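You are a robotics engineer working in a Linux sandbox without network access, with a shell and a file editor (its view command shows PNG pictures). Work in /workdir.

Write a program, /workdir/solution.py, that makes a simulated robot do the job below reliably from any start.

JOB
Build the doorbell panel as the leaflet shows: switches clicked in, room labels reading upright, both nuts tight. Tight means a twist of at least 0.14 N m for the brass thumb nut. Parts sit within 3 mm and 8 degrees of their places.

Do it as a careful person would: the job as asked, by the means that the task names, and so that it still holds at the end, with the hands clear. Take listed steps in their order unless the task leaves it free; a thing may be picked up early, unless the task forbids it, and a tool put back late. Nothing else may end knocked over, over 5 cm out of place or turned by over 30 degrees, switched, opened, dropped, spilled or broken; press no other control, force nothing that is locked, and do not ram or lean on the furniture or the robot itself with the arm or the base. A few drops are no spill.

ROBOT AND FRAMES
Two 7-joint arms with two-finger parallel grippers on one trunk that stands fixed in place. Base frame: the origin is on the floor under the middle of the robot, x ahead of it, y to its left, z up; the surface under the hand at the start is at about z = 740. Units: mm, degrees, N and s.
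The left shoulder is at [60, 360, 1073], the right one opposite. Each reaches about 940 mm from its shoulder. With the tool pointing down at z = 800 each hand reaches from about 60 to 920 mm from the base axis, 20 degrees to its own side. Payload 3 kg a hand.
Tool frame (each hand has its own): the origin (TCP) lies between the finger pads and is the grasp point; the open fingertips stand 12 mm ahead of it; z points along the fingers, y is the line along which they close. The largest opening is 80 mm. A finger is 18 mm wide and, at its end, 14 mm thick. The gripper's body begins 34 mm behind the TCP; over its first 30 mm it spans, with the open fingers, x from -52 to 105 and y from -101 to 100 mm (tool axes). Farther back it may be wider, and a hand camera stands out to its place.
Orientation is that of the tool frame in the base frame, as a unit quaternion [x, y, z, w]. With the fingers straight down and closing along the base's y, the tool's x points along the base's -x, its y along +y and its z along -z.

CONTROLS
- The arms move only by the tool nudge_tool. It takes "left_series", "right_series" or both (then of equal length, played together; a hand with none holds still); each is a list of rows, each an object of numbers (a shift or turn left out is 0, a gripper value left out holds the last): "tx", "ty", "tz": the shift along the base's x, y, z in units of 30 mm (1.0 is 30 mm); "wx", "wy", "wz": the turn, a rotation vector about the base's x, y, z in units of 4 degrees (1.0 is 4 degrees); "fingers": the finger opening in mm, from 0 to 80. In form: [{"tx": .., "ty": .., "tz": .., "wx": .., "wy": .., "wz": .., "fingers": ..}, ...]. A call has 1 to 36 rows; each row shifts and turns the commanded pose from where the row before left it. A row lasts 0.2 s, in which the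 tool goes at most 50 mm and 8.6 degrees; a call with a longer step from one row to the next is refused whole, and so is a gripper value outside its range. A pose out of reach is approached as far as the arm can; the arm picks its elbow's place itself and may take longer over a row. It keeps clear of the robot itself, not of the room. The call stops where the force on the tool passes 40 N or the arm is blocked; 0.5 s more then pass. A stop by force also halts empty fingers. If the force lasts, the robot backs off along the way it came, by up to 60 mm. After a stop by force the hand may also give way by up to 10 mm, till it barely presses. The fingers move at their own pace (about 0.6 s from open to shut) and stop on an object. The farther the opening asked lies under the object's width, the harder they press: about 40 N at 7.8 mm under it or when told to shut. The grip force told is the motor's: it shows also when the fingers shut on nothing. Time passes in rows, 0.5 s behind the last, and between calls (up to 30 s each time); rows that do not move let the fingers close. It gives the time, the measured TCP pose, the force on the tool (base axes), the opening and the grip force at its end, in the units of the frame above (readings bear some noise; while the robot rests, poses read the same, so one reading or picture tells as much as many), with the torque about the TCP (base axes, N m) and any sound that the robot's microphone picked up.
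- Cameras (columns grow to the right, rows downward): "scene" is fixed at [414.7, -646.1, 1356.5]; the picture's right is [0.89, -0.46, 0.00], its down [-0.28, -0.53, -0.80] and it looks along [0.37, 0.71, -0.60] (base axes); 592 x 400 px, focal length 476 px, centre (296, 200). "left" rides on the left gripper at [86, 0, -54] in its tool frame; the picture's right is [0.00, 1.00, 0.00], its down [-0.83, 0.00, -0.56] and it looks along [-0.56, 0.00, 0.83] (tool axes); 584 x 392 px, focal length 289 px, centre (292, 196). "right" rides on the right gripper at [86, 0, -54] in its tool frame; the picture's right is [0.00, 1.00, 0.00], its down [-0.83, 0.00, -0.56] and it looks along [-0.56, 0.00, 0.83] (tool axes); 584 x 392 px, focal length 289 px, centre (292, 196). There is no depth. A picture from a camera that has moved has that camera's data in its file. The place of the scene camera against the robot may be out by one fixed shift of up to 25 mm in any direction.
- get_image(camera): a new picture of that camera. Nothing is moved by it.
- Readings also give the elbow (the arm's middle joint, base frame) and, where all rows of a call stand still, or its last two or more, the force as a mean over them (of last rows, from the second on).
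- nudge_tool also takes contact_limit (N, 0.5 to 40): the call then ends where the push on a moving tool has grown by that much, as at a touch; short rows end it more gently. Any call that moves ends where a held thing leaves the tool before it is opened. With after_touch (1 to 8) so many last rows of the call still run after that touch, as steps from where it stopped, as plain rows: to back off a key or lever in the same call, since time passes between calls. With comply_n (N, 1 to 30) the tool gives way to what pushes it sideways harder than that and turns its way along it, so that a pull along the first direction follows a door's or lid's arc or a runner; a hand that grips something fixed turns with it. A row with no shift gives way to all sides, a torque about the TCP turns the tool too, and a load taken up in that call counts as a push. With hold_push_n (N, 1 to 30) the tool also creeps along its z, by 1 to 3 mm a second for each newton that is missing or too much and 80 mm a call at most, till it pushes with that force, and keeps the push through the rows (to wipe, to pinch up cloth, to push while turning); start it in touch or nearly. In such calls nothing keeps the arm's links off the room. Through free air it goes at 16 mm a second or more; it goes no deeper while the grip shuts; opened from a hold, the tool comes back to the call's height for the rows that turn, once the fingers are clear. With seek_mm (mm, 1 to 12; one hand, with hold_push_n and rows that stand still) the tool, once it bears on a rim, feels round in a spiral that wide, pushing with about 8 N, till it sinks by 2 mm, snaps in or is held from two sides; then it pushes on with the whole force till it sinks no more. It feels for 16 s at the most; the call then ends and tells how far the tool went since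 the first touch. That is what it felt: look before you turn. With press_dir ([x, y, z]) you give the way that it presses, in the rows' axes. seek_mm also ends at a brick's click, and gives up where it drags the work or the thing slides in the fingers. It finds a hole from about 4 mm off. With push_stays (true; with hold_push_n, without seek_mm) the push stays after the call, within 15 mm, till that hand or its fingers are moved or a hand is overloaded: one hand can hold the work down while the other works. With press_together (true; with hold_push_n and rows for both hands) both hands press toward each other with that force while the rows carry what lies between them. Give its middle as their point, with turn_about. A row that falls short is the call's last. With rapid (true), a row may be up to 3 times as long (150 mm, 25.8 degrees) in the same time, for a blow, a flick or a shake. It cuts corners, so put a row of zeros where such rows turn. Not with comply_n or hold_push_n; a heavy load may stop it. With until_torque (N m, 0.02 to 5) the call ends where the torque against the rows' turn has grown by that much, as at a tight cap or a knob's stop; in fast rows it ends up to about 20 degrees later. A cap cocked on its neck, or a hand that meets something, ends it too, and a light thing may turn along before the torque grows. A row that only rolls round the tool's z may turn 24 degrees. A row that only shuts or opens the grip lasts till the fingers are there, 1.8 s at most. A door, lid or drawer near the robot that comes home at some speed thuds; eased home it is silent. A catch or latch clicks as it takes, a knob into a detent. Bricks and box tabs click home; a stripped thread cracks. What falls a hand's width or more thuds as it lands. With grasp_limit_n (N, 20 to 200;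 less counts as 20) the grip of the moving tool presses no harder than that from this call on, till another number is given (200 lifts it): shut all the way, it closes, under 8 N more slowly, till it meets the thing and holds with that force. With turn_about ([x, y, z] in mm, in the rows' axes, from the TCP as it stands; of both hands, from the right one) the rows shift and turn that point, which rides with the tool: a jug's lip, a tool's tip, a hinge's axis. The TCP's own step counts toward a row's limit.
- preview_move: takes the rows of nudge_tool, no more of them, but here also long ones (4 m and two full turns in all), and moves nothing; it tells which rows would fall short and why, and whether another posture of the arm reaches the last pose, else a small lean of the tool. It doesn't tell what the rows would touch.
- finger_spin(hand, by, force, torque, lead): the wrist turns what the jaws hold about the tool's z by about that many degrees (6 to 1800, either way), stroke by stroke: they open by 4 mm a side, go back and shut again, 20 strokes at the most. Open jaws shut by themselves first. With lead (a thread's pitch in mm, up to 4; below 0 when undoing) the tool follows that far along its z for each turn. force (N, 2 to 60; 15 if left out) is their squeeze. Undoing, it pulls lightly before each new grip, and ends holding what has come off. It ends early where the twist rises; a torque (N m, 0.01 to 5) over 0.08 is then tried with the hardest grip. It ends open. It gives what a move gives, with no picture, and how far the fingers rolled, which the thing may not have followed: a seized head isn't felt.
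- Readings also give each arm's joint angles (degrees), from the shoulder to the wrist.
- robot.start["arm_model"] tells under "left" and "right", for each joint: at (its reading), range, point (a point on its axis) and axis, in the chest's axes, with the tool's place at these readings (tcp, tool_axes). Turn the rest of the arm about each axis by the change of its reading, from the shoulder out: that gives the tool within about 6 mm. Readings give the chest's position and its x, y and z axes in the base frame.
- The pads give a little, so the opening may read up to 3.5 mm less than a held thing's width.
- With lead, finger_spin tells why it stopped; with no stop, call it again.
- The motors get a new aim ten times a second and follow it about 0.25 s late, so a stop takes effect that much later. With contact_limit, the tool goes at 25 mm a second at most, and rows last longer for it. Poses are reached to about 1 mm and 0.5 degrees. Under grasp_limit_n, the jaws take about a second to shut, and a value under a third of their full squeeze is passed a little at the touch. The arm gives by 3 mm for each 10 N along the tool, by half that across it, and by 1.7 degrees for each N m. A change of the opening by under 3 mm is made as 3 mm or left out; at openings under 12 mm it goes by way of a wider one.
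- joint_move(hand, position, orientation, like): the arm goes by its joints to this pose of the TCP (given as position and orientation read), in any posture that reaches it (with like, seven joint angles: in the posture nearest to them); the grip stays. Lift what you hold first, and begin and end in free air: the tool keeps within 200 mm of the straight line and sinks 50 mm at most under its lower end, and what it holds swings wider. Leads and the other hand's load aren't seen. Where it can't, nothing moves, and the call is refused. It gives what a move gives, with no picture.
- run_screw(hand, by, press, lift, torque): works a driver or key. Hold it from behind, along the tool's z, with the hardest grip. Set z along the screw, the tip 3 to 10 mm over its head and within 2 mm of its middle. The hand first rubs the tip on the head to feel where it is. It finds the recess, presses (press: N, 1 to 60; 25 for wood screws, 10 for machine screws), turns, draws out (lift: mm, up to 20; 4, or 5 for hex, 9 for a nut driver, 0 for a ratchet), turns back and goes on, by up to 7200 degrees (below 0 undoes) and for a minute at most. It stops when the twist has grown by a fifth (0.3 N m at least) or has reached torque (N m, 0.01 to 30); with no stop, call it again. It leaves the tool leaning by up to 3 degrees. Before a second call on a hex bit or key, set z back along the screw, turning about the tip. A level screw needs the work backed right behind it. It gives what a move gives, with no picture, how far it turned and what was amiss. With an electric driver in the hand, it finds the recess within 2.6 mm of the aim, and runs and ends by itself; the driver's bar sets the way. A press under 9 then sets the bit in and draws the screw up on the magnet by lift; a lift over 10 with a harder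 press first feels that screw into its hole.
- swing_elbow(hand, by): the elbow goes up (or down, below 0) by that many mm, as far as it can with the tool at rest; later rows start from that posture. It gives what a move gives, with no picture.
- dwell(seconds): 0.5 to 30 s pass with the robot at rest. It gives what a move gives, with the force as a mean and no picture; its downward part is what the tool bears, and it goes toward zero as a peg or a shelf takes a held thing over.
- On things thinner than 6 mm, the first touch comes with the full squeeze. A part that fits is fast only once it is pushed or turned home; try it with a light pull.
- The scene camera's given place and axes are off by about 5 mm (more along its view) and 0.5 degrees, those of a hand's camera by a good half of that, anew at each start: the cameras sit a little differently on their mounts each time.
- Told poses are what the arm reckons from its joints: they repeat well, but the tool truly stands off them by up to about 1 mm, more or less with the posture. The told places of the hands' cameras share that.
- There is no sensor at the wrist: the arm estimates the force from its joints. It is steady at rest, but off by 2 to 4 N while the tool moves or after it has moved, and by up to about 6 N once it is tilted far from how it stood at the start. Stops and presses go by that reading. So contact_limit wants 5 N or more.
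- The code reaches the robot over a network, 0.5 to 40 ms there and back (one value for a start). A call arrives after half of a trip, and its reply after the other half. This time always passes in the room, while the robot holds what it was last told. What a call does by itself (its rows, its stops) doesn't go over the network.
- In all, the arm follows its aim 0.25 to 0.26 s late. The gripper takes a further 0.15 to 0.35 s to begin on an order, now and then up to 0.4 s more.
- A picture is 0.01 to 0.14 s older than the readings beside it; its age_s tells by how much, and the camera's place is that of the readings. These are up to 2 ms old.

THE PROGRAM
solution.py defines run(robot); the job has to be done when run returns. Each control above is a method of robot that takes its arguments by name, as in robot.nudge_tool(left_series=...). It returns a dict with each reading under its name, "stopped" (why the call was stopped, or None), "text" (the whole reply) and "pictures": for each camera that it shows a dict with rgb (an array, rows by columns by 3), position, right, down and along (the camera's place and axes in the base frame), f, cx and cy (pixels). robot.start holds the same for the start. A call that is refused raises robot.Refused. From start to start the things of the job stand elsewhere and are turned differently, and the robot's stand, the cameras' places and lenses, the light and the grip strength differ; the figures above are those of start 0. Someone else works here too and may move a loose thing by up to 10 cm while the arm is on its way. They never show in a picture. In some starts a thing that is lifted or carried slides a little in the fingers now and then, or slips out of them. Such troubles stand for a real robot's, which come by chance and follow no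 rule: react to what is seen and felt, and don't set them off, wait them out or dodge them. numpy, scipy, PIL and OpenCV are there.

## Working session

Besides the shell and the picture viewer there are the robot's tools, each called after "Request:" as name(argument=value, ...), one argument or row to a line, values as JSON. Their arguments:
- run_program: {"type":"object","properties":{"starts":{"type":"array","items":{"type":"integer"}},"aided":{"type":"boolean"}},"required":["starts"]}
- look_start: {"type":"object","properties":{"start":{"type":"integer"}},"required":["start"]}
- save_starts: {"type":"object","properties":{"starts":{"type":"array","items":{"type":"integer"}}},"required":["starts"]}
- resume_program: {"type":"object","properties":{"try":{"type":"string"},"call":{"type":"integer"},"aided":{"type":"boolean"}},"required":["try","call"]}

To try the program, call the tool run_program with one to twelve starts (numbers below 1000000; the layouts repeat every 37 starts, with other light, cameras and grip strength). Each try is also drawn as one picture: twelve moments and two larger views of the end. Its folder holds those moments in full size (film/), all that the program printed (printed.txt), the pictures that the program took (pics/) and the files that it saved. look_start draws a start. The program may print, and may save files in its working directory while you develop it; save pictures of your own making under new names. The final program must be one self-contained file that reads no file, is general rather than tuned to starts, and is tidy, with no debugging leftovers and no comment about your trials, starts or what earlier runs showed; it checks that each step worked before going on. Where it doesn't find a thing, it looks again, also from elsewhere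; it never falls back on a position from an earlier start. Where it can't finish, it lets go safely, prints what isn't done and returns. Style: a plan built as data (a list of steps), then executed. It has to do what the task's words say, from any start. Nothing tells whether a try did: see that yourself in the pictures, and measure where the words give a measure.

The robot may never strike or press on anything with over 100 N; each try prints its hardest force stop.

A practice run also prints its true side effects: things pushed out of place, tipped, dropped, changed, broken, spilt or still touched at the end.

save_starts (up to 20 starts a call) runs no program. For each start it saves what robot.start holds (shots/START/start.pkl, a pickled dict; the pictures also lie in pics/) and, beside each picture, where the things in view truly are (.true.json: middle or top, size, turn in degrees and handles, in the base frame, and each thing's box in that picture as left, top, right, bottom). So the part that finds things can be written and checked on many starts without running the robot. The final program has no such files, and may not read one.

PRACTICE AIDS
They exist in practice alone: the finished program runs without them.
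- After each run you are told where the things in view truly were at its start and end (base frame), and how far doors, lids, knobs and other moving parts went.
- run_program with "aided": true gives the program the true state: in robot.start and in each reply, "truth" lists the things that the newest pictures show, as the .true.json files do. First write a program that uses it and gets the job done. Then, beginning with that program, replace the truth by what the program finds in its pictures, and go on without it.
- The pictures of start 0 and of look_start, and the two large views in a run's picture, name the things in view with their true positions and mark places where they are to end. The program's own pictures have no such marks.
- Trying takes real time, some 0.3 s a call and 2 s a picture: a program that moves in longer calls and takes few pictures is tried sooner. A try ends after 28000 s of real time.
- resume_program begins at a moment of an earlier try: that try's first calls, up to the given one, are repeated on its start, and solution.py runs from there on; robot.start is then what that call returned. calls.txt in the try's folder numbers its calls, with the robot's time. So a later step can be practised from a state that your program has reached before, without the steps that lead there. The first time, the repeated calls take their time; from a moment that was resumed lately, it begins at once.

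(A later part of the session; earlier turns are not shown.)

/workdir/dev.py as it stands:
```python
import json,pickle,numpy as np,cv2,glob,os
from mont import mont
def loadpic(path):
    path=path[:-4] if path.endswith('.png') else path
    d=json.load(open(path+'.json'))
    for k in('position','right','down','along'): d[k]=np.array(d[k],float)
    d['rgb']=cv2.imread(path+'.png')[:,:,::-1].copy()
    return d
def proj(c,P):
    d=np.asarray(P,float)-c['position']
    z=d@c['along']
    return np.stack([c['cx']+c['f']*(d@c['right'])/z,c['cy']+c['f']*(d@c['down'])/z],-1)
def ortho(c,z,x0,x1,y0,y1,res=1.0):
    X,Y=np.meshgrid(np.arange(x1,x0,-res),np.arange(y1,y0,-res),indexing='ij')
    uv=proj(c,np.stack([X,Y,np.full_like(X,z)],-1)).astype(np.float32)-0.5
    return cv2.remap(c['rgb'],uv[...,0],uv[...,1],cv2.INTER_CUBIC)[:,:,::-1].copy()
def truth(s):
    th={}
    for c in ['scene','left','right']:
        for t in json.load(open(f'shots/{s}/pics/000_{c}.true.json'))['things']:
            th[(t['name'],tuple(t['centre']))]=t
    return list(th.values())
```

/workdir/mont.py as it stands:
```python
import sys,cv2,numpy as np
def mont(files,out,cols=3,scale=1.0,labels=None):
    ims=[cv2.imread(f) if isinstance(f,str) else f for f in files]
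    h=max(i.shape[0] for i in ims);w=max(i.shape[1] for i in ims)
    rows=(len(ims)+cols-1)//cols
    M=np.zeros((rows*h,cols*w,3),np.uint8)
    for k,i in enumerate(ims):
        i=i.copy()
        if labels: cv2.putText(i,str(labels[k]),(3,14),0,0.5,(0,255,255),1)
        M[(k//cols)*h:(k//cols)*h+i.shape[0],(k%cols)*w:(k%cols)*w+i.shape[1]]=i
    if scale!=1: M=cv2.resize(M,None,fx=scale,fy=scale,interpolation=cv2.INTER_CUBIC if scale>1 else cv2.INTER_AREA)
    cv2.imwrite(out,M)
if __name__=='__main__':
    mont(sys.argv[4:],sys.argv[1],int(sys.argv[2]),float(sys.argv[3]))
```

View /workdir/v/a.png

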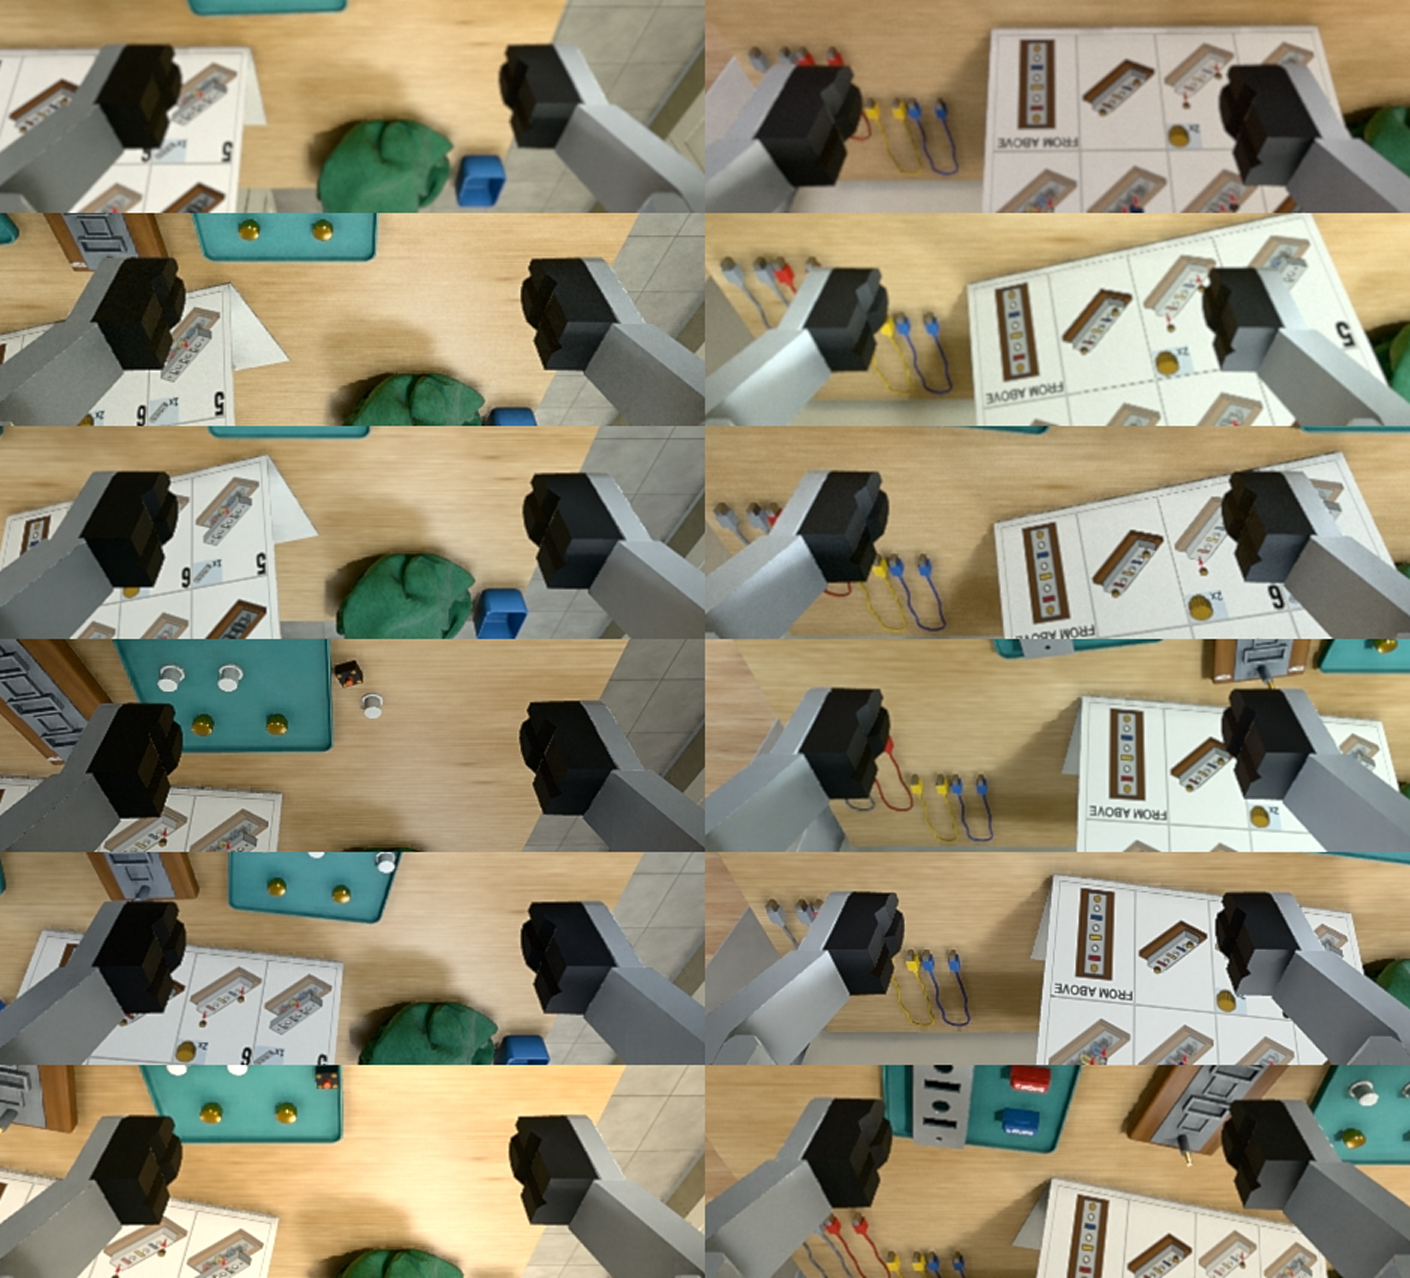

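Request:
run_program(
  starts=[0],
  aided=true,
)

```text
start 0: the program ran to its end; ended at 171 s after 123 calls; force stops 0; side effects: none; picture: runs/006_start0/film.png
truly, at the start (base frame, mm): bell back plate middle [721.0, -75.0, 768.0], turned -92.0 degrees; bell button middle [649.0, 283.0, 749.0], turned -17.0 degrees; red room label middle [731.0, -215.0, 756.0], turned -83.0 degrees; bell button middle [764.0, 124.0, 753.0], turned 92.0 degrees; yellow room label middle [661.0, -224.0, 756.0], turned -83.0 degrees; bell button middle [766.0, 66.0, 753.0], turned 92.0 degrees; blue room label middle [800.0, -207.0, 756.0], turned -83.0 degrees; bell cover middle [741.0, -301.0, 756.0], turned -83.0 degrees; bell switch middle [805.0, 300.0, 750.0], turned 94.0 degrees; bell switch middle [689.0, 122.0, 754.0], turned -88.0 degrees; bell switch middle [691.0, 64.0, 754.0], turned -88.0 degrees; brass thumb nut middle [838.0, 167.0, 752.0], turned 92.0 degrees; brass thumb nut middle [841.0, 87.0, 752.0], turned 92.0 degrees; teal cover tray middle [737.0, -265.0, 746.0], turned -83.0 degrees; teal switch tray middle [764.0, 124.0, 746.0], turned -88.0 degrees
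truly, at the end (base frame, mm): bell back plate middle [645.0, -75.0, 767.0], turned -92.0 degrees; bell button middle [649.0, 283.0, 749.0], turned -17.0 degrees; red room label middle [731.0, -215.0, 756.0], turned -83.0 degrees; bell button middle [764.0, 124.0, 753.0], turned 92.0 degrees; yellow room label middle [661.0, -224.0, 756.0], turned -83.0 degrees; bell button middle [766.0, 66.0, 753.0], turned 92.0 degrees; blue room label middle [800.0, -207.0, 756.0], turned -83.0 degrees; bell cover middle [741.0, -301.0, 756.0], turned -83.0 degrees; bell switch middle [805.0, 300.0, 750.0], turned 94.0 degrees; bell switch middle [689.0, 122.0, 754.0], turned -88.0 degrees; bell switch middle [691.0, 64.0, 754.0], turned -88.0 degrees; brass thumb nut middle [838.0, 167.0, 752.0], turned 92.0 degrees; brass thumb nut middle [841.0, 87.0, 752.0], turned 92.0 degrees; teal cover tray middle [737.0, -265.0, 746.0], turned -83.0 degrees; teal switch tray middle [764.0, 124.0, 746.0], turned -88.0 degrees
r_width: 46.4
right_grip_force: 28.0
right_joint angles: [20.3, 46.9, 5.2, 94.6, -6.2, 38.8, 30.9]
right_elbow: [326.9, -252.9, 1228.9]
right joints allow a turn about the tool's z of: [120.0, -270.0]
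chest position: [0.1, 0.0, 1072.9]
chest axes: [[1.0, 0.0, 0.0], [0.0, 1.0, 0.0], [0.0, 0.0, 1.0]]
go right [635.3 -73.4 773.7] -> [635.7 -73.9 773.5] rot err None None F [2.5, -2.3, 1.1] w 46.4 27.6 j [21.3, 42.0, 5.3, 104.2, -6.4, 34.0, 32.7] t 165.8
clock: 165.8
left_position: [599.4, 400.2, 949.3]
left_orientation: [-0.002, 1.0, -0.001, -0.003]
left_ft_force: [-0.8, 0.2, -1.7]
left_wrist_torque: [0.0, 0.03, -0.05]
left_gripper_width: 80.0
left_grip_force: 0.1
left_joint angles: [72.8, 55.6, -87.3, 122.5, 60.8, 70.8, -43.5]
left_elbow: [216.0, 133.0, 1247.9]
right_position: [635.7, -73.9, 773.5]
right_orientation: [0.02, 1.0, 0.0, 0.001]
right_ft_force: [2.5, -2.3, 1.1]
right_wrist_torque: [0.21, 0.19, 0.03]
right_gripper_width: 46.4
right_grip_force: 27.6
right_joint angles: [21.3, 42.0, 5.3, 104.2, -6.4, 34.0, 32.7]
right_elbow: [311.1, -253.9, 1253.0]
right joints allow a turn about the tool's z of: [120.0, -270.0]
chest position: [0.2, 0.0, 1072.9]
chest axes: [[1.0, 0.0, -0.0001], [0.0, 1.0, 0.0], [0.0001, 0.0, 1.0]]
go right [595.3 -73.4 773.7] -> [594.3 -73.1 772.8] rot err None None F [0.8, -2.5, -0.8] w 46.4 28.2 j [21.7, 37.7, 6.3, 113.0, -7.9, 29.7, 35.8] t 167.6
clock: 167.6
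left_position: [599.4, 400.2, 949.3]
left_orientation: [-0.002, 1.0, -0.001, -0.003]
left_ft_force: [-0.5, -0.2, -2.0]
left_wrist_torque: [0.05, 0.03, 0.18]
left_gripper_width: 80.0
left_grip_force: 0.1
left_joint angles: [72.8, 55.6, -87.3, 122.5, 60.8, 70.8, -43.5]
left_elbow: [216.0, 133.0, 1247.9]
right_position: [594.3, -73.1, 772.8]
right_orientation: [0.019, 1.0, 0.0, 0.001]
right_ft_force: [0.8, -2.5, -0.8]
right_wrist_torque: [-0.02, 0.06, -0.15]
right_gripper_width: 46.4
right_grip_force: 28.2
right_joint angles: [21.7, 37.7, 6.3, 113.0, -7.9, 29.7, 35.8]
right_elbow: [296.9, -255.9, 1272.9]
right joints allow a turn about the tool's z of: [120.0, -280.0]
chest position: [0.2, 0.0, 1072.9]
chest axes: [[1.0, 0.0, -0.0001], [0.0, 1.0, 0.0], [0.0001, 0.0, 1.0]]
go right [595.3 -73.4 773.7] -> [596.5 -73.2 774.5] rot err None None F [-0.2, -0.3, -0.7] w 70.5 0.1 j [21.6, 37.7, 6.3, 112.6, -7.8, 30.0, 35.6] t 169.3
go right [595.3 -73.4 923.7] -> [594.8 -73.7 924.7] rot err None None F [-0.5, -0.3, -1.5] w 70.5 0.1 j [19.8, 20.4, 8.8, 114.2, -4.3, 45.6, 33.3] t 170.8
```

```bash
cd /workdir; grep '^go' runs/006_start0/printed.txt | cut -c1-190 | sed -n '1,75p' | awk '{print NR": "$0}' | sed 's/rot err//; s/None F.*w / w /' ; ls runs/006_start0/pics/*.png | xargs -n1 basename | tr '\n' ' '
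```

```text
1: go right [ 640 -480  850] -> [ 640.3 -480.5  849.9]  [0. 0. 0.]  w 80.0 0.1 j [-8.5, 26.2, -3.2, 118.1, 2.4, 35.7, -13.3] t 3.4
2: go right [ 640 -480  850] -> [ 639.6 -480.1  850. ]  [0. 0. 0.]  w 60.0 0.0 j [-8.5, 26.1, -3.2, 118.3, 2.4, 35.6, -13.3] t 5.3
3: go right [ 640 -480  850] -> [ 640.7 -479.8  850. ]  [ 0.   -0.11  0.  ]  w 40.1 0.0 j [-8.5, 26.2, -3.2, 118.0, 2.4, 35.7, -13.2] t 7.4
4: go right [ 640 -480  850] -> [ 639.3 -480.   850.1]  [ 0.   -0.11  0.  ]  w 19.9 0.1 j [-8.5, 26.0, -3.2, 118.3, 2.4, 35.6, -13.3] t 9.2
5: go right [ 640 -480  850] -> [ 640.5 -480.5  850. ]  [ 0.   -0.11  0.  ]  w 0.0 30.8 j [-8.5, 26.2, -3.2, 118.1, 2.4, 35.7, -13.3] t 10.9
6: go right [ 640 -480  850] -> [ 640.  -479.4  850. ]  [0.23 0.34 0.  ]  w 79.6 0.0 j [-8.6, 26.2, -3.1, 117.9, 2.5, 36.3, -13.4] t 12.6
7: go right [690 -75 900] -> [688.6 -74.5 899.4]  [-0.23  0.   -0.11]  w 79.6 0.0 j [21.4, 35.7, 3.6, 93.0, -2.9, 51.4, 26.3] t 15.8
8: go right [690 -75 900] -> [690.2 -75.6 900. ]  [0.16 0.01 0.14]  w 79.6 0.0 j [32.9, 36.2, -10.3, 92.7, 7.9, 51.7, 99.6] t 18.7
9: go right [690 -75 900] -> [689.9 -75.4 900.5]  [ 0.16 -0.   -0.08]  w 79.6 0.0 j [7.8, 37.4, 19.7, 92.6, -14.7, 52.5, -57.2] t 24.1
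10: go right [690 -75 900] -> [689.9 -75.6 900.3]  [-0.   -0.   -0.11]  w 79.6 0.1 j [-4.3, 41.6, 35.0, 91.7, -27.5, 55.5, -140.1] t 27.4
11: go right [690 -75 830] -> [690.5 -75.7 829.4]  [0.11 0.11 0.  ]  w 79.6 0.1 j [23.4, 42.5, 1.0, 92.6, -0.8, 45.0, 24.7] t 33.0
12: go right [690 -75 830] -> [690.7 -74.8 830.4]  [-0.16 -0.01  0.14]  w 79.6 0.0 j [36.2, 43.5, -13.9, 92.2, 13.2, 45.9, 96.6] t 36.1
13: go right [690 -75 830] -> [690.1 -74.1 829.9]  [ 0.24 -0.08  0.  ]  w 79.6 0.2 j [9.1, 44.2, 18.0, 92.3, -17.2, 46.1, -55.7] t 41.4
14: go right [690 -75 830] -> [690.2 -76.3 830.1]  [ 0.23 -0.    0.11]  w 79.6 0.0 j [-3.6, 48.7, 33.6, 91.3, -32.6, 50.0, -137.8] t 44.8
15: go right [690 -75 830] -> [689.8 -74.4 830. ]  [-0.09 -0.29  0.14]  w 79.6 0.1 j [2.4, 64.8, 35.1, 58.9, -21.1, 86.4, -148.4] t 46.5
16: go right [690 -75 850] -> [690.1 -74.8 850.3]  [-0.31  0.07 -0.27]  w 79.6 0.1 j [-0.3, 40.6, 27.2, 102.2, -43.6, 33.5, -125.3] t 48.4
17: go right [690 -75 850] -> [690.  -75.2 850. ]  [ 0.08 -0.24  0.16]  w 79.6 0.0 j [8.5, 42.0, 18.7, 92.8, -16.8, 47.8, -56.2] t 51.8
18: go right [690 -75 850] -> [689.8 -74.9 850. ]  [-0.1  -0.17 -0.13]  w 79.6 0.1 j [30.4, 36.4, -5.9, 105.2, -7.5, 25.2, 32.5] t 55.1
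19: go right [ 731 -215  800] -> [ 731.  -215.5  800.3]  [-0.13  0.22  0.11]  w 79.6 0.1 j [10.9, 44.9, 1.4, 93.3, -1.6, 42.0, 6.0] t 56.8
20: go right [ 731 -215  800] -> [ 731. -215.  800.]  [-0.07 -0.25  0.13]  w 79.6 0.1 j [-3.6, 46.8, 18.2, 93.0, -19.5, 43.2, -73.5] t 60.2
21: go right [ 731 -215  800] -> [ 730.9 -215.2  800.6]  [-0.35  0.09 -0.23]  w 79.6 0.1 j [-15.8, 51.6, 33.4, 91.6, -35.8, 48.1, -154.6] t 63.5
22: go right [ 741 -301  850] -> [ 741.4 -301.1  850.1]  [ 0.13 -0.22 -0.12]  w 79.6 0.2 j [-24.9, 46.0, 35.6, 93.9, -32.6, 50.7, -163.4] t 65.1
23: go right [ 741 -301  850] -> [ 741.3 -300.8  849.7]  [ 0.09 -0.08  0.29]  w 79.6 0.1 j [-12.1, 41.1, 19.8, 94.8, -17.6, 47.0, -82.1] t 68.4
24: go right [ 741 -301  850] -> [ 741.5 -300.9  850. ]  [ 0.12 -0.11 -0.12]  w 79.6 0.0 j [2.4, 39.2, 3.0, 95.2, -2.5, 45.5, -0.5] t 71.7
25: go right [ 680 -308  800] -> [ 680.2 -308.3  799.4]  [ 0.13 -0.22 -0.12]  w 79.6 0.0 j [2.0, 36.0, 2.8, 110.4, -2.8, 33.5, -0.4] t 73.1
26: go right [ 800 -294  800] -> [ 799.  -293.5  800.3]  [-0.24  0.21  0.34]  w 79.6 0.0 j [3.4, 54.8, 2.5, 74.7, -2.9, 50.7, -0.7] t 74.8
27: go right [ 600 -400  950] -> [ 600.4 -399.9  949.5]  [ 0.23 -0.23 -0.34]  w 79.6 0.0 j [-4.3, 8.0, 0.1, 127.8, 0.2, 43.9, -4.1] t 76.8
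28: go left [640 450 850] -> [639.6 450.5 849.9]  [0.   0.11 0.  ]  w 80.0 0.1 j [-6.8, 25.4, -2.1, 119.4, 1.6, 35.3, -10.0] t 80.1
29: go left [640 450 850] -> [639.6 450.5 849.9]  [0.   0.11 0.  ]  w 60.0 0.0 j [-6.8, 25.4, -2.1, 119.4, 1.6, 35.3, -10.0] t 81.8
30: go left [640 450 850] -> [640.7 449.1 850. ]  [0.   0.11 0.  ]  w 40.1 0.1 j [-6.7, 25.5, -2.1, 119.2, 1.6, 35.4, -9.8] t 83.5
31: go left [640 450 850] -> [639.6 450.2 850.5]  [ 0.11 -0.34  0.  ]  w 19.9 0.1 j [-6.7, 25.2, -2.1, 119.8, 1.5, 34.7, -9.9] t 85.3
32: go left [640 450 850] -> [639.6 450.2 850.5]  [ 0.11 -0.34  0.  ]  w 0.0 31.1 j [-6.7, 25.2, -2.1, 119.8, 1.5, 34.7, -9.9] t 87.0
33: go left [640 450 850] -> [640.3 450.  849.1]  [-0.11  0.23  0.  ]  w 80.0 0.0 j [-6.8, 25.6, -2.1, 119.1, 1.6, 35.5, -10.0] t 88.8
34: go left [660 -40 900] -> [659.9 -40.6 900. ]  [-0.11  0.23  0.  ]  w 80.0 0.0 j [29.2, 41.4, 5.7, 83.1, -4.4, 55.8, 36.0] t 92.3
35: go left [660 -40 900] -> [659.8 -39.1 899.6]  [-0.01  0.16  0.14]  w 80.0 0.0 j [18.6, 42.9, 19.5, 83.2, -15.7, 56.7, -37.9] t 95.4
36: go left [660 -40 900] -> [659.8 -39.6 900. ]  [ 0.16 -0.   -0.16]  w 80.0 0.0 j [41.9, 41.6, -10.5, 83.4, 8.4, 55.9, 119.1] t 100.8
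37: go left [660 -40 900] -> [660.  -38.6 899.7]  [ -0.12   0.   -63.5 ]  w 80.0 0.1 j [80.7, 88.8, -93.1, 78.5, 89.5, 93.3, 118.6] t 103.1
38: go left [660 -40 830] -> [660.  -40.3 831.6]  [-0.11  0.   -0.23]  w 80.0 0.1 j [79.5, 82.5, -77.3, 78.4, 80.0, 79.2, 2.6] t 107.8
39: go left [660 -40 830] -> [659.8 -40.5 828.7]  [-0.07 -0.09 -0.02]  w 80.0 0.1 j [78.9, 80.0, -74.1, 78.6, 76.8, 76.5, -76.8] t 110.7
40: go left [660 -40 830] -> [659.6 -40.4 830.8]  [-0.16  0.16  0.32]  w 80.0 0.0 j [79.9, 84.2, -79.1, 78.5, 82.2, 80.7, 92.8] t 116.0
41: go left [660 -40 830] -> [659.2 -40.5 830.8]  [  0.12  -0.   -63.6 ]  w 80.0 0.0 j [80.8, 89.7, -85.2, 78.4, 88.7, 85.3, 118.8] t 117.4
42: go left [660 -40 830] -> [659.2 -40.5 830.9]  [-13.78 -22.47 -62.73]  w 80.0 0.1 j [80.7, 89.7, -85.1, 78.4, 88.7, 85.2, 118.7] t 118.1
43: go left [660 -40 850] -> [659.2 -40.5 830.9]  [  8.46  13.3  -63.36]  w 80.0 0.1 j [80.7, 89.7, -85.1, 78.4, 88.7, 85.2, 118.7] t 118.8
44: go left [660 -40 850] -> [659.9 -40.4 849.8]  [-0.24  0.08  0.  ]  w 80.0 0.0 j [79.9, 82.0, -79.2, 78.7, 80.1, 81.2, 92.7] t 120.6
45: go left [660 -40 850] -> [660.1 -40.5 850.6]  [ 0.1  -0.29  0.13]  w 80.0 0.1 j [88.9, 80.2, -75.8, 90.7, 79.7, 60.6, 1.0] t 123.9
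46: go left [689 122 790] -> [689.2 123.1 789.9]  [-0.11 -0.23 -0.23]  w 80.0 0.1 j [72.9, 78.8, -70.8, 91.9, 79.0, 70.7, -15.5] t 125.8
47: go left [689 122 790] -> [689.3 121.3 789.4]  [-0.32  0.    0.16]  w 80.0 0.3 j [73.7, 81.8, -73.5, 91.5, 82.2, 73.5, 74.6] t 129.2
48: go left [689 122 790] -> [689.  120.6 790.3]  [ -0.    -0.12 -45.65]  w 80.0 0.1 j [75.8, 90.9, -81.4, 91.4, 91.2, 81.4, 118.7] t 131.1
49: go left [689 122 790] -> [689.5 122.4 790.3]  [ 0.16 -0.    0.16]  w 80.0 0.2 j [73.5, 81.1, -72.9, 91.5, 81.0, 72.8, 74.9] t 133.2
50: go left [764 124 790] -> [763.3 123.3 791. ]  [0.11 0.34 0.  ]  w 80.0 0.1 j [57.7, 82.8, -69.9, 69.6, 75.6, 74.3, -8.5] t 136.6
51: go left [764 124 790] -> [764.1 125.1 789.2]  [ 0.08  0.24 -0.08]  w 80.0 0.0 j [57.9, 84.2, -71.6, 69.3, 77.6, 75.3, 81.1] t 139.9
52: go left [764 124 790] -> [764.5 124.2 789.6]  [  0.12  -0.   -51.95]  w 80.0 0.0 j [59.5, 89.4, -78.5, 69.4, 85.2, 79.4, 118.7] t 141.7
53: go left [764 124 790] -> [763.6 123.7 790. ]  [ 0.08 -0.08  0.  ]  w 80.0 0.1 j [58.0, 83.0, -70.1, 70.0, 76.1, 73.8, 81.2] t 143.6
54: go left [820 167 790] -> [820.5 167.3 790.3]  [ 0.    0.23 -0.11]  w 80.0 0.1 j [41.0, 85.7, -67.1, 48.7, 71.2, 76.2, -4.6] t 146.9
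55: go left [820 167 790] -> [820.  166.8 790.4]  [0.08 0.24 0.  ]  w 80.0 0.1 j [41.5, 86.4, -68.8, 48.8, 72.8, 76.8, 85.4] t 150.3
56: go left [820 167 790] -> [819.6 167.  790.4]  [  0.     0.36 -55.69]  w 80.0 0.1 j [43.1, 94.3, -84.8, 48.2, 89.5, 83.6, 119.0] t 152.0
57: go left [820 167 790] -> [820.2 167.3 790. ]  [ 0.16 -0.16 -0.08]  w 80.0 0.1 j [42.1, 86.9, -69.9, 49.6, 74.3, 76.7, 84.8] t 153.9
58: go left [600 400 950] -> [599.5 400.  949.3]  [-0.23  0.34 -0.11]  w 80.0 0.1 j [72.9, 55.5, -87.3, 122.5, 61.0, 70.7, -43.9] t 156.9
59: go right [675.  -73.4 830. ] -> [675.1 -73.4 830.9]  [0.12 0.34 0.4 ]  w 69.7 0.1 j [19.5, 40.5, 6.2, 96.2, -5.5, 43.7, 29.8] t 159.6
60: go right [675.  -73.4 774. ] -> [675.3 -72.9 773.8]  [-0.12 -0.11 -0.18]  w 69.7 0.1 j [20.4, 46.9, 5.2, 94.5, -6.2, 38.8, 30.9] t 162.8
61: go right [635.3 -73.4 773.7] -> [635.7 -73.9 773.5]  None  w 46.4 27.6 j [21.3, 42.0, 5.3, 104.2, -6.4, 34.0, 32.7] t 165.8
62: go right [595.3 -73.4 773.7] -> [594.3 -73.1 772.8]  None  w 46.4 28.2 j [21.7, 37.7, 6.3, 113.0, -7.9, 29.7, 35.8] t 167.6
63: go right [595.3 -73.4 773.7] -> [596.5 -73.2 774.5]  None  w 70.5 0.1 j [21.6, 37.7, 6.3, 112.6, -7.8, 30.0, 35.6] t 169.3
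64: go right [595.3 -73.4 923.7] -> [594.8 -73.7 924.7]  None  w 70.5 0.1 j [19.8, 20.4, 8.8, 114.2, -4.3, 45.6, 33.3] t 170.8
000_left.png 000_right.png 000_scene.png 002_right.png 005_right.png 007_right.png 009_right.png 012_right.png 014_right.png 016_right.png 019_right.png 022_right.png 024_right.png 027_right.png 029_right.png 032_right.png 034_right.png 037_right.png 039_right.png 043_right.png 046_right.png 048_right.png 051_right.png 053_right.png 055_right.png 058_right.png 060_right.png 062_right.png 066_left.png 069_left.png 071_left.png 073_left.png 076_left.png 078_left.png 081_left.png 083_left.png 086_left.png 088_left.png 091_left.png 093_left.png 096_left.png 098_left.png 100_left.png 102_left.png 106_left.png 108_left.png 110_left.png 113_left.png 115_left.png 117_left.png 120_left.png 122_left.png 124_left.png 126_left.png 129_left.png 131_left.png 133_left.png 138_right.png 140_right.png 143_right.png 147_right.png 
```

```bash
cd /workdir; cat > ds6.py <<'E'
from dev import *
import re
from scipy.spatial.transform import Rotation as Rot
L=[l for l in open('runs/006_start0/printed.txt') if l.startswith('go')]
files=sorted(glob.glob('runs/006_start0/pics/*.png'))[3:]
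nopic={17,27,44,58,59}
gs=[i for i in range(1,59) if i not in nopic]
DS=[]
for g,f in zip(gs,files):
    l=L[g-1]
    tcp=np.array(re.search(r'-> \[([^\]]*)\]',l).group(1).split(),float)
    c=loadpic(f); c['tcp']=tcp; c['name']=os.path.basename(f)[:-4]; c['g']=g
    DS.append(c)
if __name__=='__main__':
    for c in DS:
        Rc=np.stack([c['right'],c['down'],c['along']],1)
        a=np.radians(34.25)
        Rtc=np.array([[0,1,0],[-np.cos(a),0,-np.sin(a)],[-np.sin(a),0,np.cos(a)]]).T
        Rt=Rc@Rtc.T
        d=c['position']-c['tcp']
        print(c['g'],c['name'],np.round(Rt.T@d,1),'world resid',np.round(d-Rt@[86,0,-54.4],1),np.round(np.degrees(np.arctan2(-Rt[1,0],-Rt[0,0]))))
E
python3 ds6.py
```

```text
1 002_right [ 85.8   0.6 -54.1] world resid [ 0.2  0.6 -0.3] -0.0
2 005_right [ 85.9   1.2 -54.2] world resid [ 0.1  1.2 -0.2] 0.0
3 007_right [ 85.7   0.8 -54.4] world resid [0.3 0.8 0. ] 0.0
4 009_right [ 85.7   0.8 -54. ] world resid [ 0.3  0.8 -0.4] 0.0
5 012_right [ 86.1   0.9 -54.3] world resid [-0.1  0.9 -0.1] 0.0
6 014_right [ 86.    0.5 -54.3] world resid [ 0.   0.5 -0.1] -0.0
7 016_right [ 85.7   0.9 -54.3] world resid [ 0.3  0.9 -0.1] -0.0
8 019_right [ 86.8   0.7 -54.2] world resid [ 0.6  0.9 -0.2] -80.0
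9 022_right [ 85.6  -0.6 -54.1] world resid [ 0.6  0.4 -0.3] 90.0
10 024_right [ 86.9  -0.7 -54.1] world resid [ 0.9  0.7 -0.3] 180.0
11 027_right [ 86.    1.1 -54.4] world resid [0.  1.1 0. ] 0.0
12 029_right [ 87.2   0.2 -54.2] world resid [ 0.   1.2 -0.2] -80.0
13 032_right [ 85.7  -0.4 -53.9] world resid [ 0.4  0.3 -0.5] 90.0
14 034_right [ 86.7  -0.6 -54.1] world resid [ 0.7  0.6 -0.4] -180.0
15 037_right [ 86.2  -0.8 -54.1] world resid [ 0.1  0.8 -0.3] -180.0
16 039_right [ 86.5  -1.  -54.2] world resid [ 0.5  1.  -0.1] 180.0
18 043_right [ 85.8   0.9 -54.5] world resid [0.2 0.9 0.1] -0.0
19 046_right [ 86.    0.9 -54.1] world resid [-0.1  0.9 -0.3] 7.0
20 048_right [ 85.1  -0.5 -53.9] world resid [ 0.4  0.9 -0.5] 97.0
21 051_right [ 86.7  -1.1 -54. ] world resid [ 0.5  1.2 -0.4] -173.0
22 053_right [ 86.7  -1.2 -53.8] world resid [ 0.5  1.3 -0.6] -173.0
23 055_right [ 85.3  -0.2 -53.9] world resid [ 0.1  0.7 -0.5] 97.0
24 058_right [ 85.9   1.  -54.1] world resid [-0.1  1.  -0.3] 7.0
25 060_right [ 86.    1.  -54.4] world resid [-0.2  1.  -0. ] 7.0
26 062_right [ 85.9   0.9 -54.3] world resid [ 0.   1.  -0.1] 7.0
28 066_left [ 85.8   1.  -54.5] world resid [0.2 1.  0.1] -0.0
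29 069_left [ 85.8   1.  -54.5] world resid [0.2 1.  0.1] -0.0
30 071_left [ 85.8   1.2 -54.6] world resid [0.2 1.2 0.2] 0.0
31 073_left [ 85.7   1.  -54.6] world resid [0.3 1.  0.2] -0.0
32 076_left [ 85.7   1.  -54.6] world resid [0.3 1.  0.2] -0.0
33 078_left [ 85.7   0.9 -54.8] world resid [0.2 0.9 0.4] -0.0
34 081_left [ 85.7   0.9 -54.5] world resid [0.3 0.9 0.1] -0.0
35 083_left [ 87.3   0.6 -54.7] world resid [0.4 1.4 0.3] -80.0
36 086_left [ 85.5  -0.3 -54.6] world resid [0.3 0.5 0.2] 90.0
37 088_left [ 85.4  -1.2 -54.3] world resid [ 0.8  1.1 -0.1] 116.0
38 091_left [ 85.6   1.  -54.5] world resid [0.4 1.  0.1] -0.0
39 093_left [ 87.    0.7 -54.7] world resid [0.5 1.1 0.3] -80.0
40 096_left [ 85.5  -0.4 -54.5] world resid [0.4 0.5 0.1] 90.0
41 098_left [ 85.8  -0.7 -54.5] world resid [0.6 0.5 0.1] 116.0
42 100_left [ 85.8  -0.7 -54.5] world resid [0.5 0.5 0.1] 116.0
43 102_left [ 85.8  -0.7 -54.5] world resid [0.5 0.5 0.1] 116.0
45 106_left [ 85.6   1.1 -54.7] world resid [0.3 1.1 0.4] 0.0
46 108_left [ 85.9   0.8 -54.5] world resid [0.1 0.8 0.1] -0.0
47 110_left [ 85.4  -0.4 -54.7] world resid [0.4 0.6 0.3] 90.0
48 113_left [ 86.   -1.1 -54.4] world resid [ 0.8  0.8 -0. ] 134.0
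49 115_left [ 85.4  -0.5 -54.5] world resid [0.5 0.6 0.1] 90.0
50 117_left [ 85.8   1.  -54.7] world resid [0.2 1.  0.3] 0.0
51 120_left [ 85.5  -0.7 -54.7] world resid [0.7 0.5 0.3] 90.0
52 122_left [ 85.8  -0.8 -54.4] world resid [ 0.6  0.6 -0. ] 128.0
53 124_left [ 85.4  -0.6 -54.6] world resid [0.6 0.6 0.2] 90.0
54 126_left [ 85.8   1.  -54.7] world resid [0.2 1.  0.3] -0.0
55 129_left [ 85.4  -0.4 -54.5] world resid [0.4 0.7 0.1] 90.0
56 131_left [ 85.9  -0.8 -54. ] world resid [ 0.6  0.5 -0.4] 124.0
57 133_left [ 85.2  -0.7 -54.3] world resid [ 0.7  0.8 -0. ] 90.0
```

```bash
cd /workdir; P=runs/006_start0/pics; python3 - <<'E'
from dev import *
P='runs/006_start0/pics/'
def g(i): return np.clip((i/255.)**0.6*255,0,255).astype(np.uint8)
ims=[g(cv2.imread(P+n+'.png')[260:,130:455]) for n in ['005_right','009_right','012_right','069_left','073_left','076_left']]
mont(ims,'v/a.png',3,1.9)
mont([P+n+'.png' for n in ['029_right','032_right','037_right','048_right','140_right','143_right']],'v/b.png',3,1.0)
E
```

```text
(no output)
```

View /workdir/v/a.png

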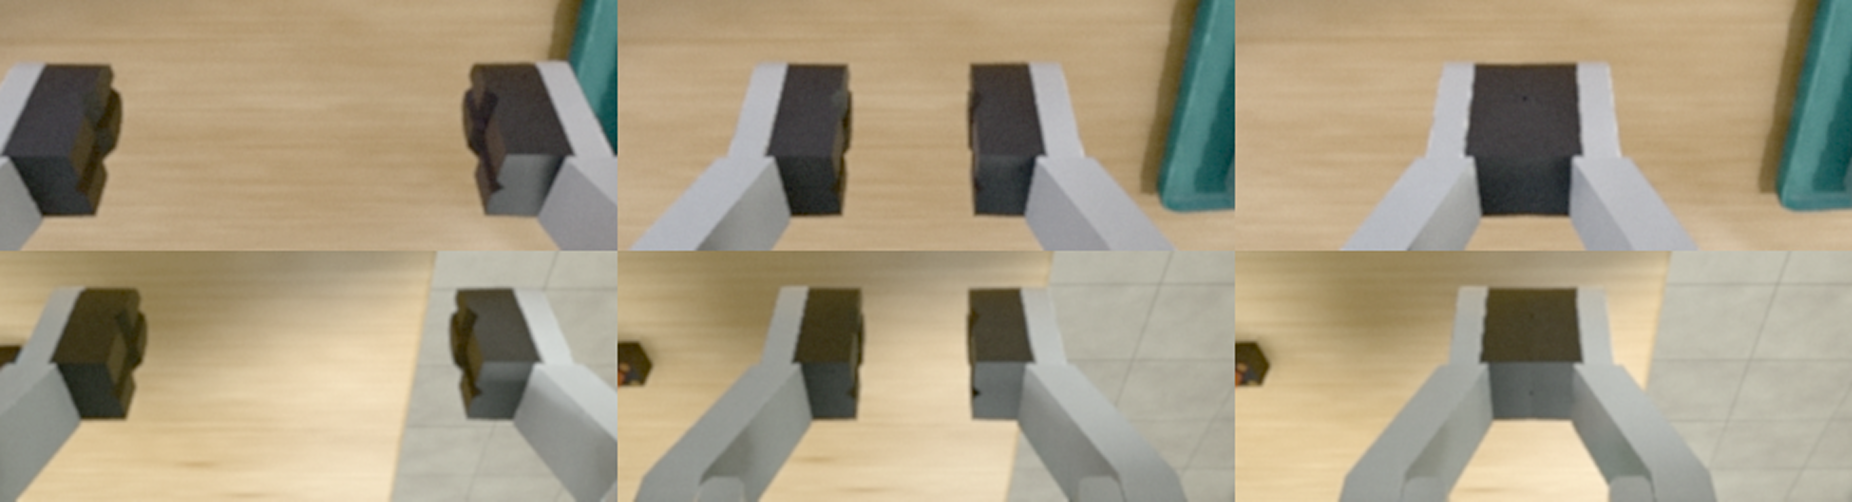

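View /workdir/v/b.png

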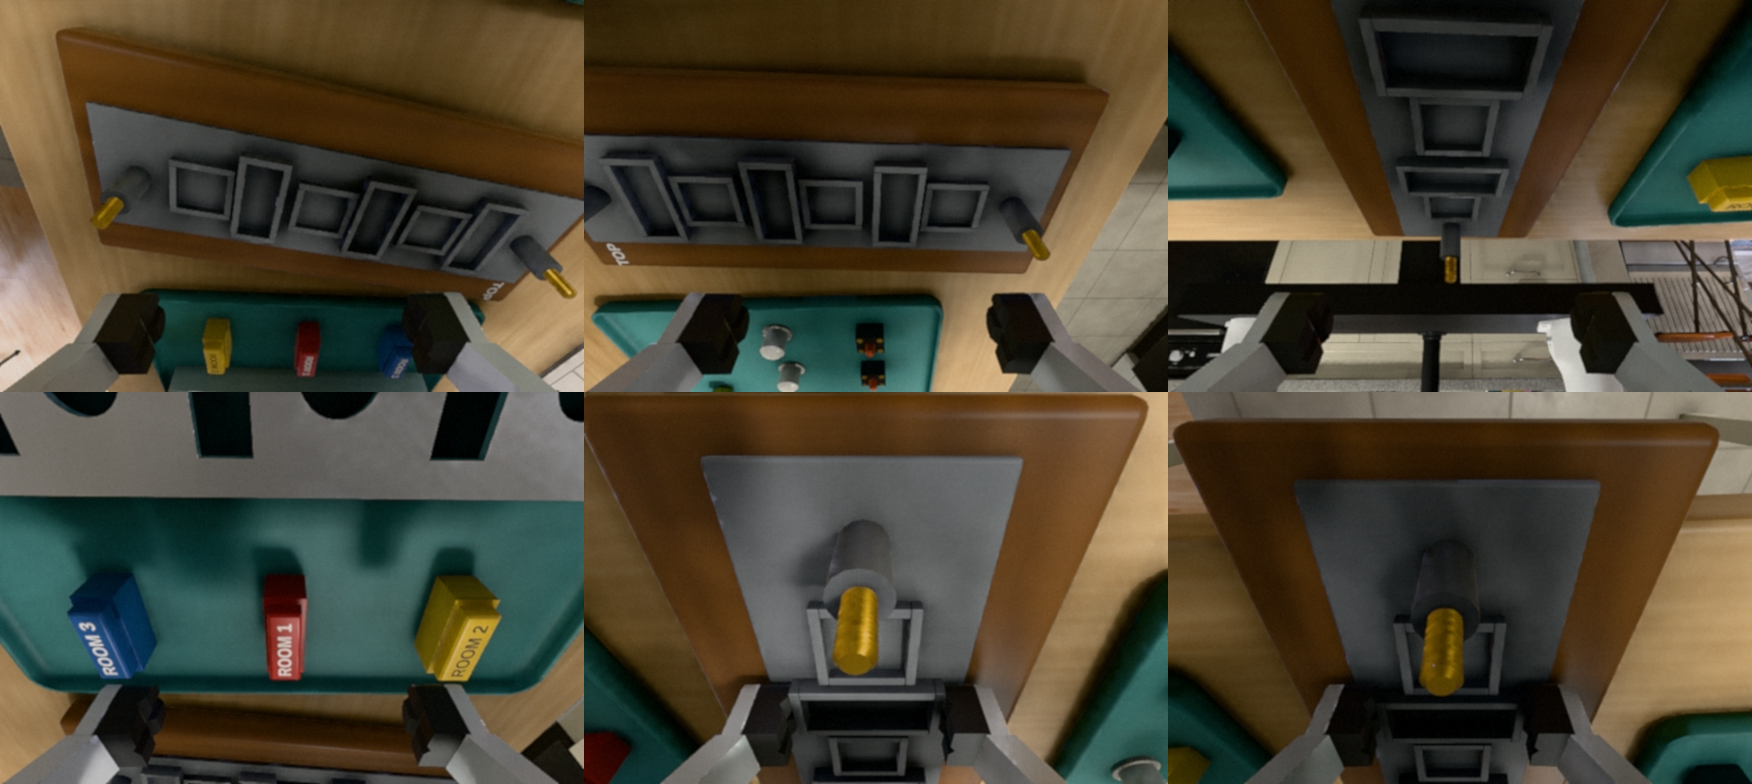

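```bash
cd /workdir; cat > fit0.py <<'E'
from dev import *
from scipy.spatial.transform import Rotation as Rot
from scipy.ndimage import map_coordinates
from scipy.optimize import least_squares
def cam(c,he):
    R=np.stack([c['right'],c['down'],c['along']],1); R=Rot.from_matrix(R).as_matrix()
    return c['position']+R@he[:3], R@Rot.from_rotvec(np.radians(he[3:6])).as_matrix(), c['f']*(1+(he[6] if len(he)>6 else 0)/100), (he[7]/100 if len(he)>7 else 0)
def pj(cm,P):
    p,R,f,k=cm; d=(P-p)@R; x=d[...,:2]/d[...,2:]
    x=x*(1+k*(x**2).sum(-1,keepdims=True))
    return x*f+[291.5,195.5]
def seg(a,b,n,pol=0,trim=.12):
    a=np.array(a,float);b=np.array(b,float);t=np.linspace(trim,1-trim,n)[:,None]
    return np.hstack([a+(b-a)*t,np.tile((b-a)/np.linalg.norm(b-a),(n,1)),np.full((n,1),pol)])
def rect(u,v,lu,lv,z,nu,nv,pol=0):
    c=[(u-lu/2,v-lv/2,z),(u+lu/2,v-lv/2,z),(u+lu/2,v+lv/2,z),(u-lu/2,v+lv/2,z)]
    return np.vstack([seg(c[i],c[(i+1)%4],nu if i%2==0 else nv,pol) for i in range(4)])
def circ(u,v,r,z,n=24,pol=0):
    a=np.arange(n)*2*np.pi/n
    return np.stack([u+r*np.cos(a),v+r*np.sin(a),z+0*a,-np.sin(a),np.cos(a),0*a,pol+0*a],1)
def sil(u,v,r,z0,z1,eye,n=5):
    d=eye[:2]-[u,v];D=np.linalg.norm(d);a=np.arctan2(d[1],d[0]);b=np.arccos(min(r/D,1))
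    return np.vstack([seg((u+r*np.cos(a+s*b),v+r*np.sin(a+s*b),z0),(u+r*np.cos(a+s*b),v+r*np.sin(a+s*b),z1),n) for s in(1,-1)])
def hidden(P,eye,boxes,cyls,eps=.4):
    d=eye-P;d/=np.linalg.norm(d,axis=1,keepdims=True);h=np.zeros(len(P),bool)
    d=np.where(abs(d)<1e-9,1e-9,d)
    for u,v,lu,lv,z0,z1 in boxes:
        t0=(np.array([u-lu/2,v-lv/2,z0])+.05-P)/d;t1=(np.array([u+lu/2,v+lv/2,z1])-.05-P)/d
        a=np.minimum(t0,t1).max(1);b=np.maximum(t0,t1).min(1)
        h|=(b>np.maximum(a,0)+.05)
    for u,v,r,z0,z1 in cyls:
        q=P[:,:2]-[u,v];A=(d[:,:2]**2).sum(1);B=(q*d[:,:2]).sum(1);C=(q**2).sum(1)-(r-.05)**2
        D=np.sqrt(np.maximum(B*B-A*C,0));t0=(z0+.05-P[:,2])/d[:,2];t1=(z1-.05-P[:,2])/d[:,2]
        a=np.maximum((-B-D)/A,np.minimum(t0,t1));b=np.minimum((-B+D)/A,np.maximum(t0,t1))
        h|=b>np.maximum(a,0)+.05
    return h
def Rz(a): return Rot.from_euler('z',a,degrees=True).as_matrix()
def prep(c):
    if 'L' not in c: c['L']=cv2.GaussianBlur(np.sqrt(c['rgb'].astype(np.float32)+4),(0,0),0.6)
def measure(c,cm,W,T,pol,rng,thr=.15):
    prep(c)
    uv=pj(cm,W);t=pj(cm,W+.1*T)-uv;t/=np.linalg.norm(t,axis=1,keepdims=True);n=np.stack([t[:,1],-t[:,0]],1)
    s=np.arange(-rng-.5,rng+.6,.25)
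    G=0
    for k in(-1,0,1):
        q=(uv[:,None]+k*t[:,None]+s[None,:,None]*n[:,None]).astype(np.float32)
        G=G+cv2.remap(c['L'],q[...,0],q[...,1],cv2.INTER_CUBIC,borderMode=cv2.BORDER_REPLICATE)/3
    D=G[:,4:]-G[:,:-4];s=s[2:-2]
    m=np.where(pol[:,None]==0,np.linalg.norm(D,axis=2)/1.7,D.mean(2)*pol[:,None])
    pk=np.zeros_like(m);pk[:,1:-1]=m[:,1:-1]*((m[:,1:-1]>=m[:,2:])&(m[:,1:-1]>m[:,:-2]))
    i=np.clip((pk*np.exp(-.5*(s/rng*1.3)**2)).argmax(1),1,len(s)-2);r=np.arange(len(i))
    a,b,cc=m[r,i-1],m[r,i],m[r,i+1]
    o=s[i]+.25*.5*(a-cc)/np.minimum(a-2*b+cc,-1e-6)
    ok=(pk[r,i]>thr)&(uv[:,0]>5)&(uv[:,0]<578)&(uv[:,1]>5)&(uv[:,1]<386)&(((W-cm[0])@cm[1])[:,2]>20)
    ok&=~((uv[:,1]>270)&(abs(uv[:,0]-292)>90))
    return uv+o[:,None]*n,n,ok
def solve(views,model,g,free,rngs=(8,5,3,2,2),verbose=True,hefree=6):
    # g: dict of params; pose x,y,yaw ; he_left/right
    def he(g,h): return np.array([g.get(f'{h}{i}',0) for i in range(8)])
    def world(g,c):
        cm=cam(c,he(g,c['name'].split('_')[1]));R=Rz(g['yaw']);t=np.array([g['x'],g['y'],740+g.get('z',0)])
        eye=(cm[0]-t)@R
        E,bx,cy=model(g,eye)
        return cm,E[:,:3]@R.T+t,E[:,3:6]@R.T,E,bx,cy,eye
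    for rng in rngs:
        M=[]
        for c in views:
            cm,W,T,E,bx,cy,eye=world(g,c)
            q,n,ok=measure(c,cm,W,T,E[:,6],rng); ok&=~hidden(E[:,:3],eye,bx,cy)
            M.append((q,n,ok))
        def res(x,split=False):
            h=dict(g);h.update(zip(free,x));o=[]
            for c,(q,n,ok) in zip(views,M):
                cm,W=world(h,c)[:2]
                o.append(((pj(cm,W)-q)*n).sum(1)[ok])
            return o if split else np.concatenate(o+[(x-x0)*.05])
        x0=np.array([g.get(k,0) for k in free],float)
        s=least_squares(res,x0,loss='cauchy',f_scale=max(.4,rng/5),max_nfev=12)
        g.update(zip(free,s.x))
        if verbose: print(rng,len(s.fun),np.median(abs(s.fun)).round(3))
    if verbose: print({k:round(float(g[k]),2) for k in free}); print([round(float(np.median(abs(r))),2) if len(r) else None for r in res(s.x,True)])
    return g,world
def overlay(views,g,world,out,cols=3,S=2,crop=None):
    ims=[]
    for c in views:
        cm,W,T,E,bx,cy,eye=world(g,c);v=~hidden(E[:,:3],eye,bx,cy)
        im=cv2.resize(np.clip((c['rgb'][:,:,::-1]/255.)**.6*255,0,255).astype(np.uint8),None,fx=S,fy=S,interpolation=cv2.INTER_CUBIC)
        uv=pj(cm,W[v])
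        for p in uv:
            if abs(p).max()<2000: cv2.circle(im,tuple(np.round((p+.5)*S-.5).astype(int)),1,(255,0,255),-1)
        if crop:
            m=((np.median(uv,0))*S).astype(int);im=cv2.getRectSubPix(im,(crop,crop),(float(m[0]),float(m[1])))
        ims.append(im)
    mont(ims,out,cols)
E
cat > fitplate.py <<'E'
from fit0 import *
from ds6 import DS
def plate(g,eye):
    E=[rect(g['pu'],0,g['pl'],g['pw'],g['pz'],30,8)];bx=[];cy=[]
    for i in(-1,0,1):
        for u,lu,lv,z,w in((g['su']+i*g['pitch'],g['si'],g['si'],g['sz'],g['sw']),(g['lu']+i*g['pitch'],g['liu'],g['liv'],g['lz'],g['lw'])):
            E+=[rect(u,0,lu,lv,z,6,int(6+(lv>30)*4),-1),rect(u,0,lu+2*w,lv+2*w,z,6,int(6+(lv>30)*4),1)]
            bx+=[(u+s*(lu+w)/2,0,w,lv+2*w,15,z) for s in(1,-1)]+[(u,s*(lv+w)/2,lu+2*w,w,15,z) for s in(1,-1)]
    for s in(1,-1):
        u=s*g['stu']
        E+=[sil(u,0,g['pr'],20,g['postz'],eye),sil(u,0,g['sr'],g['postz']+2,g['topz'],eye),circ(u,0,g['sr'],g['topz'],12),circ(u,0,g['pr'],g['postz'],16),circ(u,0,g['pr'],g['pz'],16)]
        cy+=[(u,0,g['pr'],10,g['postz']),(u,0,g['sr'],10,g['topz'])]
    return np.vstack(E),bx,cy
if __name__=='__main__':
    g=dict(x=721,y=-75,yaw=-2,pu=0,pl=240,pw=64,pz=17,su=-13,lu=15,pitch=62,si=24,sw=3,sz=23,liu=18,liv=42,lw=3,lz=27,stu=103,pr=6,sr=3,postz=40,topz=55)
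    V=[c for c in DS if 7<=c['g']<=18]
    g,w=solve(V,plate,g,['x','y','yaw']+[f'right{i}' for i in range(6)],rngs=(12,8,6))
    geo=['pu','pl','pw','pz','su','lu','pitch','si','sw','sz','liu','liv','lw','lz','stu','pr','sr','postz','topz']
    g,w=solve(V,plate,g,['x','y','yaw']+[f'right{i}' for i in range(6)]+geo,rngs=(6,4,3,2))
    pickle.dump(g,open('g1.pkl','wb'))
    overlay([V[i] for i in(4,5,7,8)],g,w,'v/a.png',2,1.6)
E
time python3 fitplate.py
```

```text
12 4749 1.776
8 4742 1.268
6 4665 1.155
{'x': 723.32, 'y': -74.94, 'yaw': -2.17, 'right0': 2.66, 'right1': -4.43, 'right2': 2.15, 'right3': -0.89, 'right4': 0.07, 'right5': 0.29}
[0.87, 1.4, 1.5, 0.9, 1.36, 1.27, 1.26, 1.42, 1.19, 1.24, 0.75]
6 4681 0.351
4 4836 0.334
3 4821 0.324
2 4763 0.307
{'x': 721.83, 'y': -74.84, 'yaw': -1.99, 'right0': 2.38, 'right1': -0.69, 'right2': 8.13, 'right3': 0.14, 'right4': 0.15, 'right5': 0.12, 'pu': 0.1, 'pl': 236.4, 'pw': 62.18, 'pz': 21.63, 'su': -12.77, 'lu': 14.25, 'pitch': 57.96, 'si': 22.24, 'sw': 3.33, 'sz': 25.59, 'liu': 16.14, 'liv': 39.98, 'lw': 3.45, 'lz': 27.68, 'stu': 100.15, 'pr': 5.69, 'sr': 2.09, 'postz': 42.3, 'topz': 55.91}
[0.24, 0.21, 0.27, 0.32, 0.52, 0.3, 0.29, 0.42, 0.45, 0.32, 0.28]
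real	0m19.911s
user	0m24.950s
sys	0m0.128s
```

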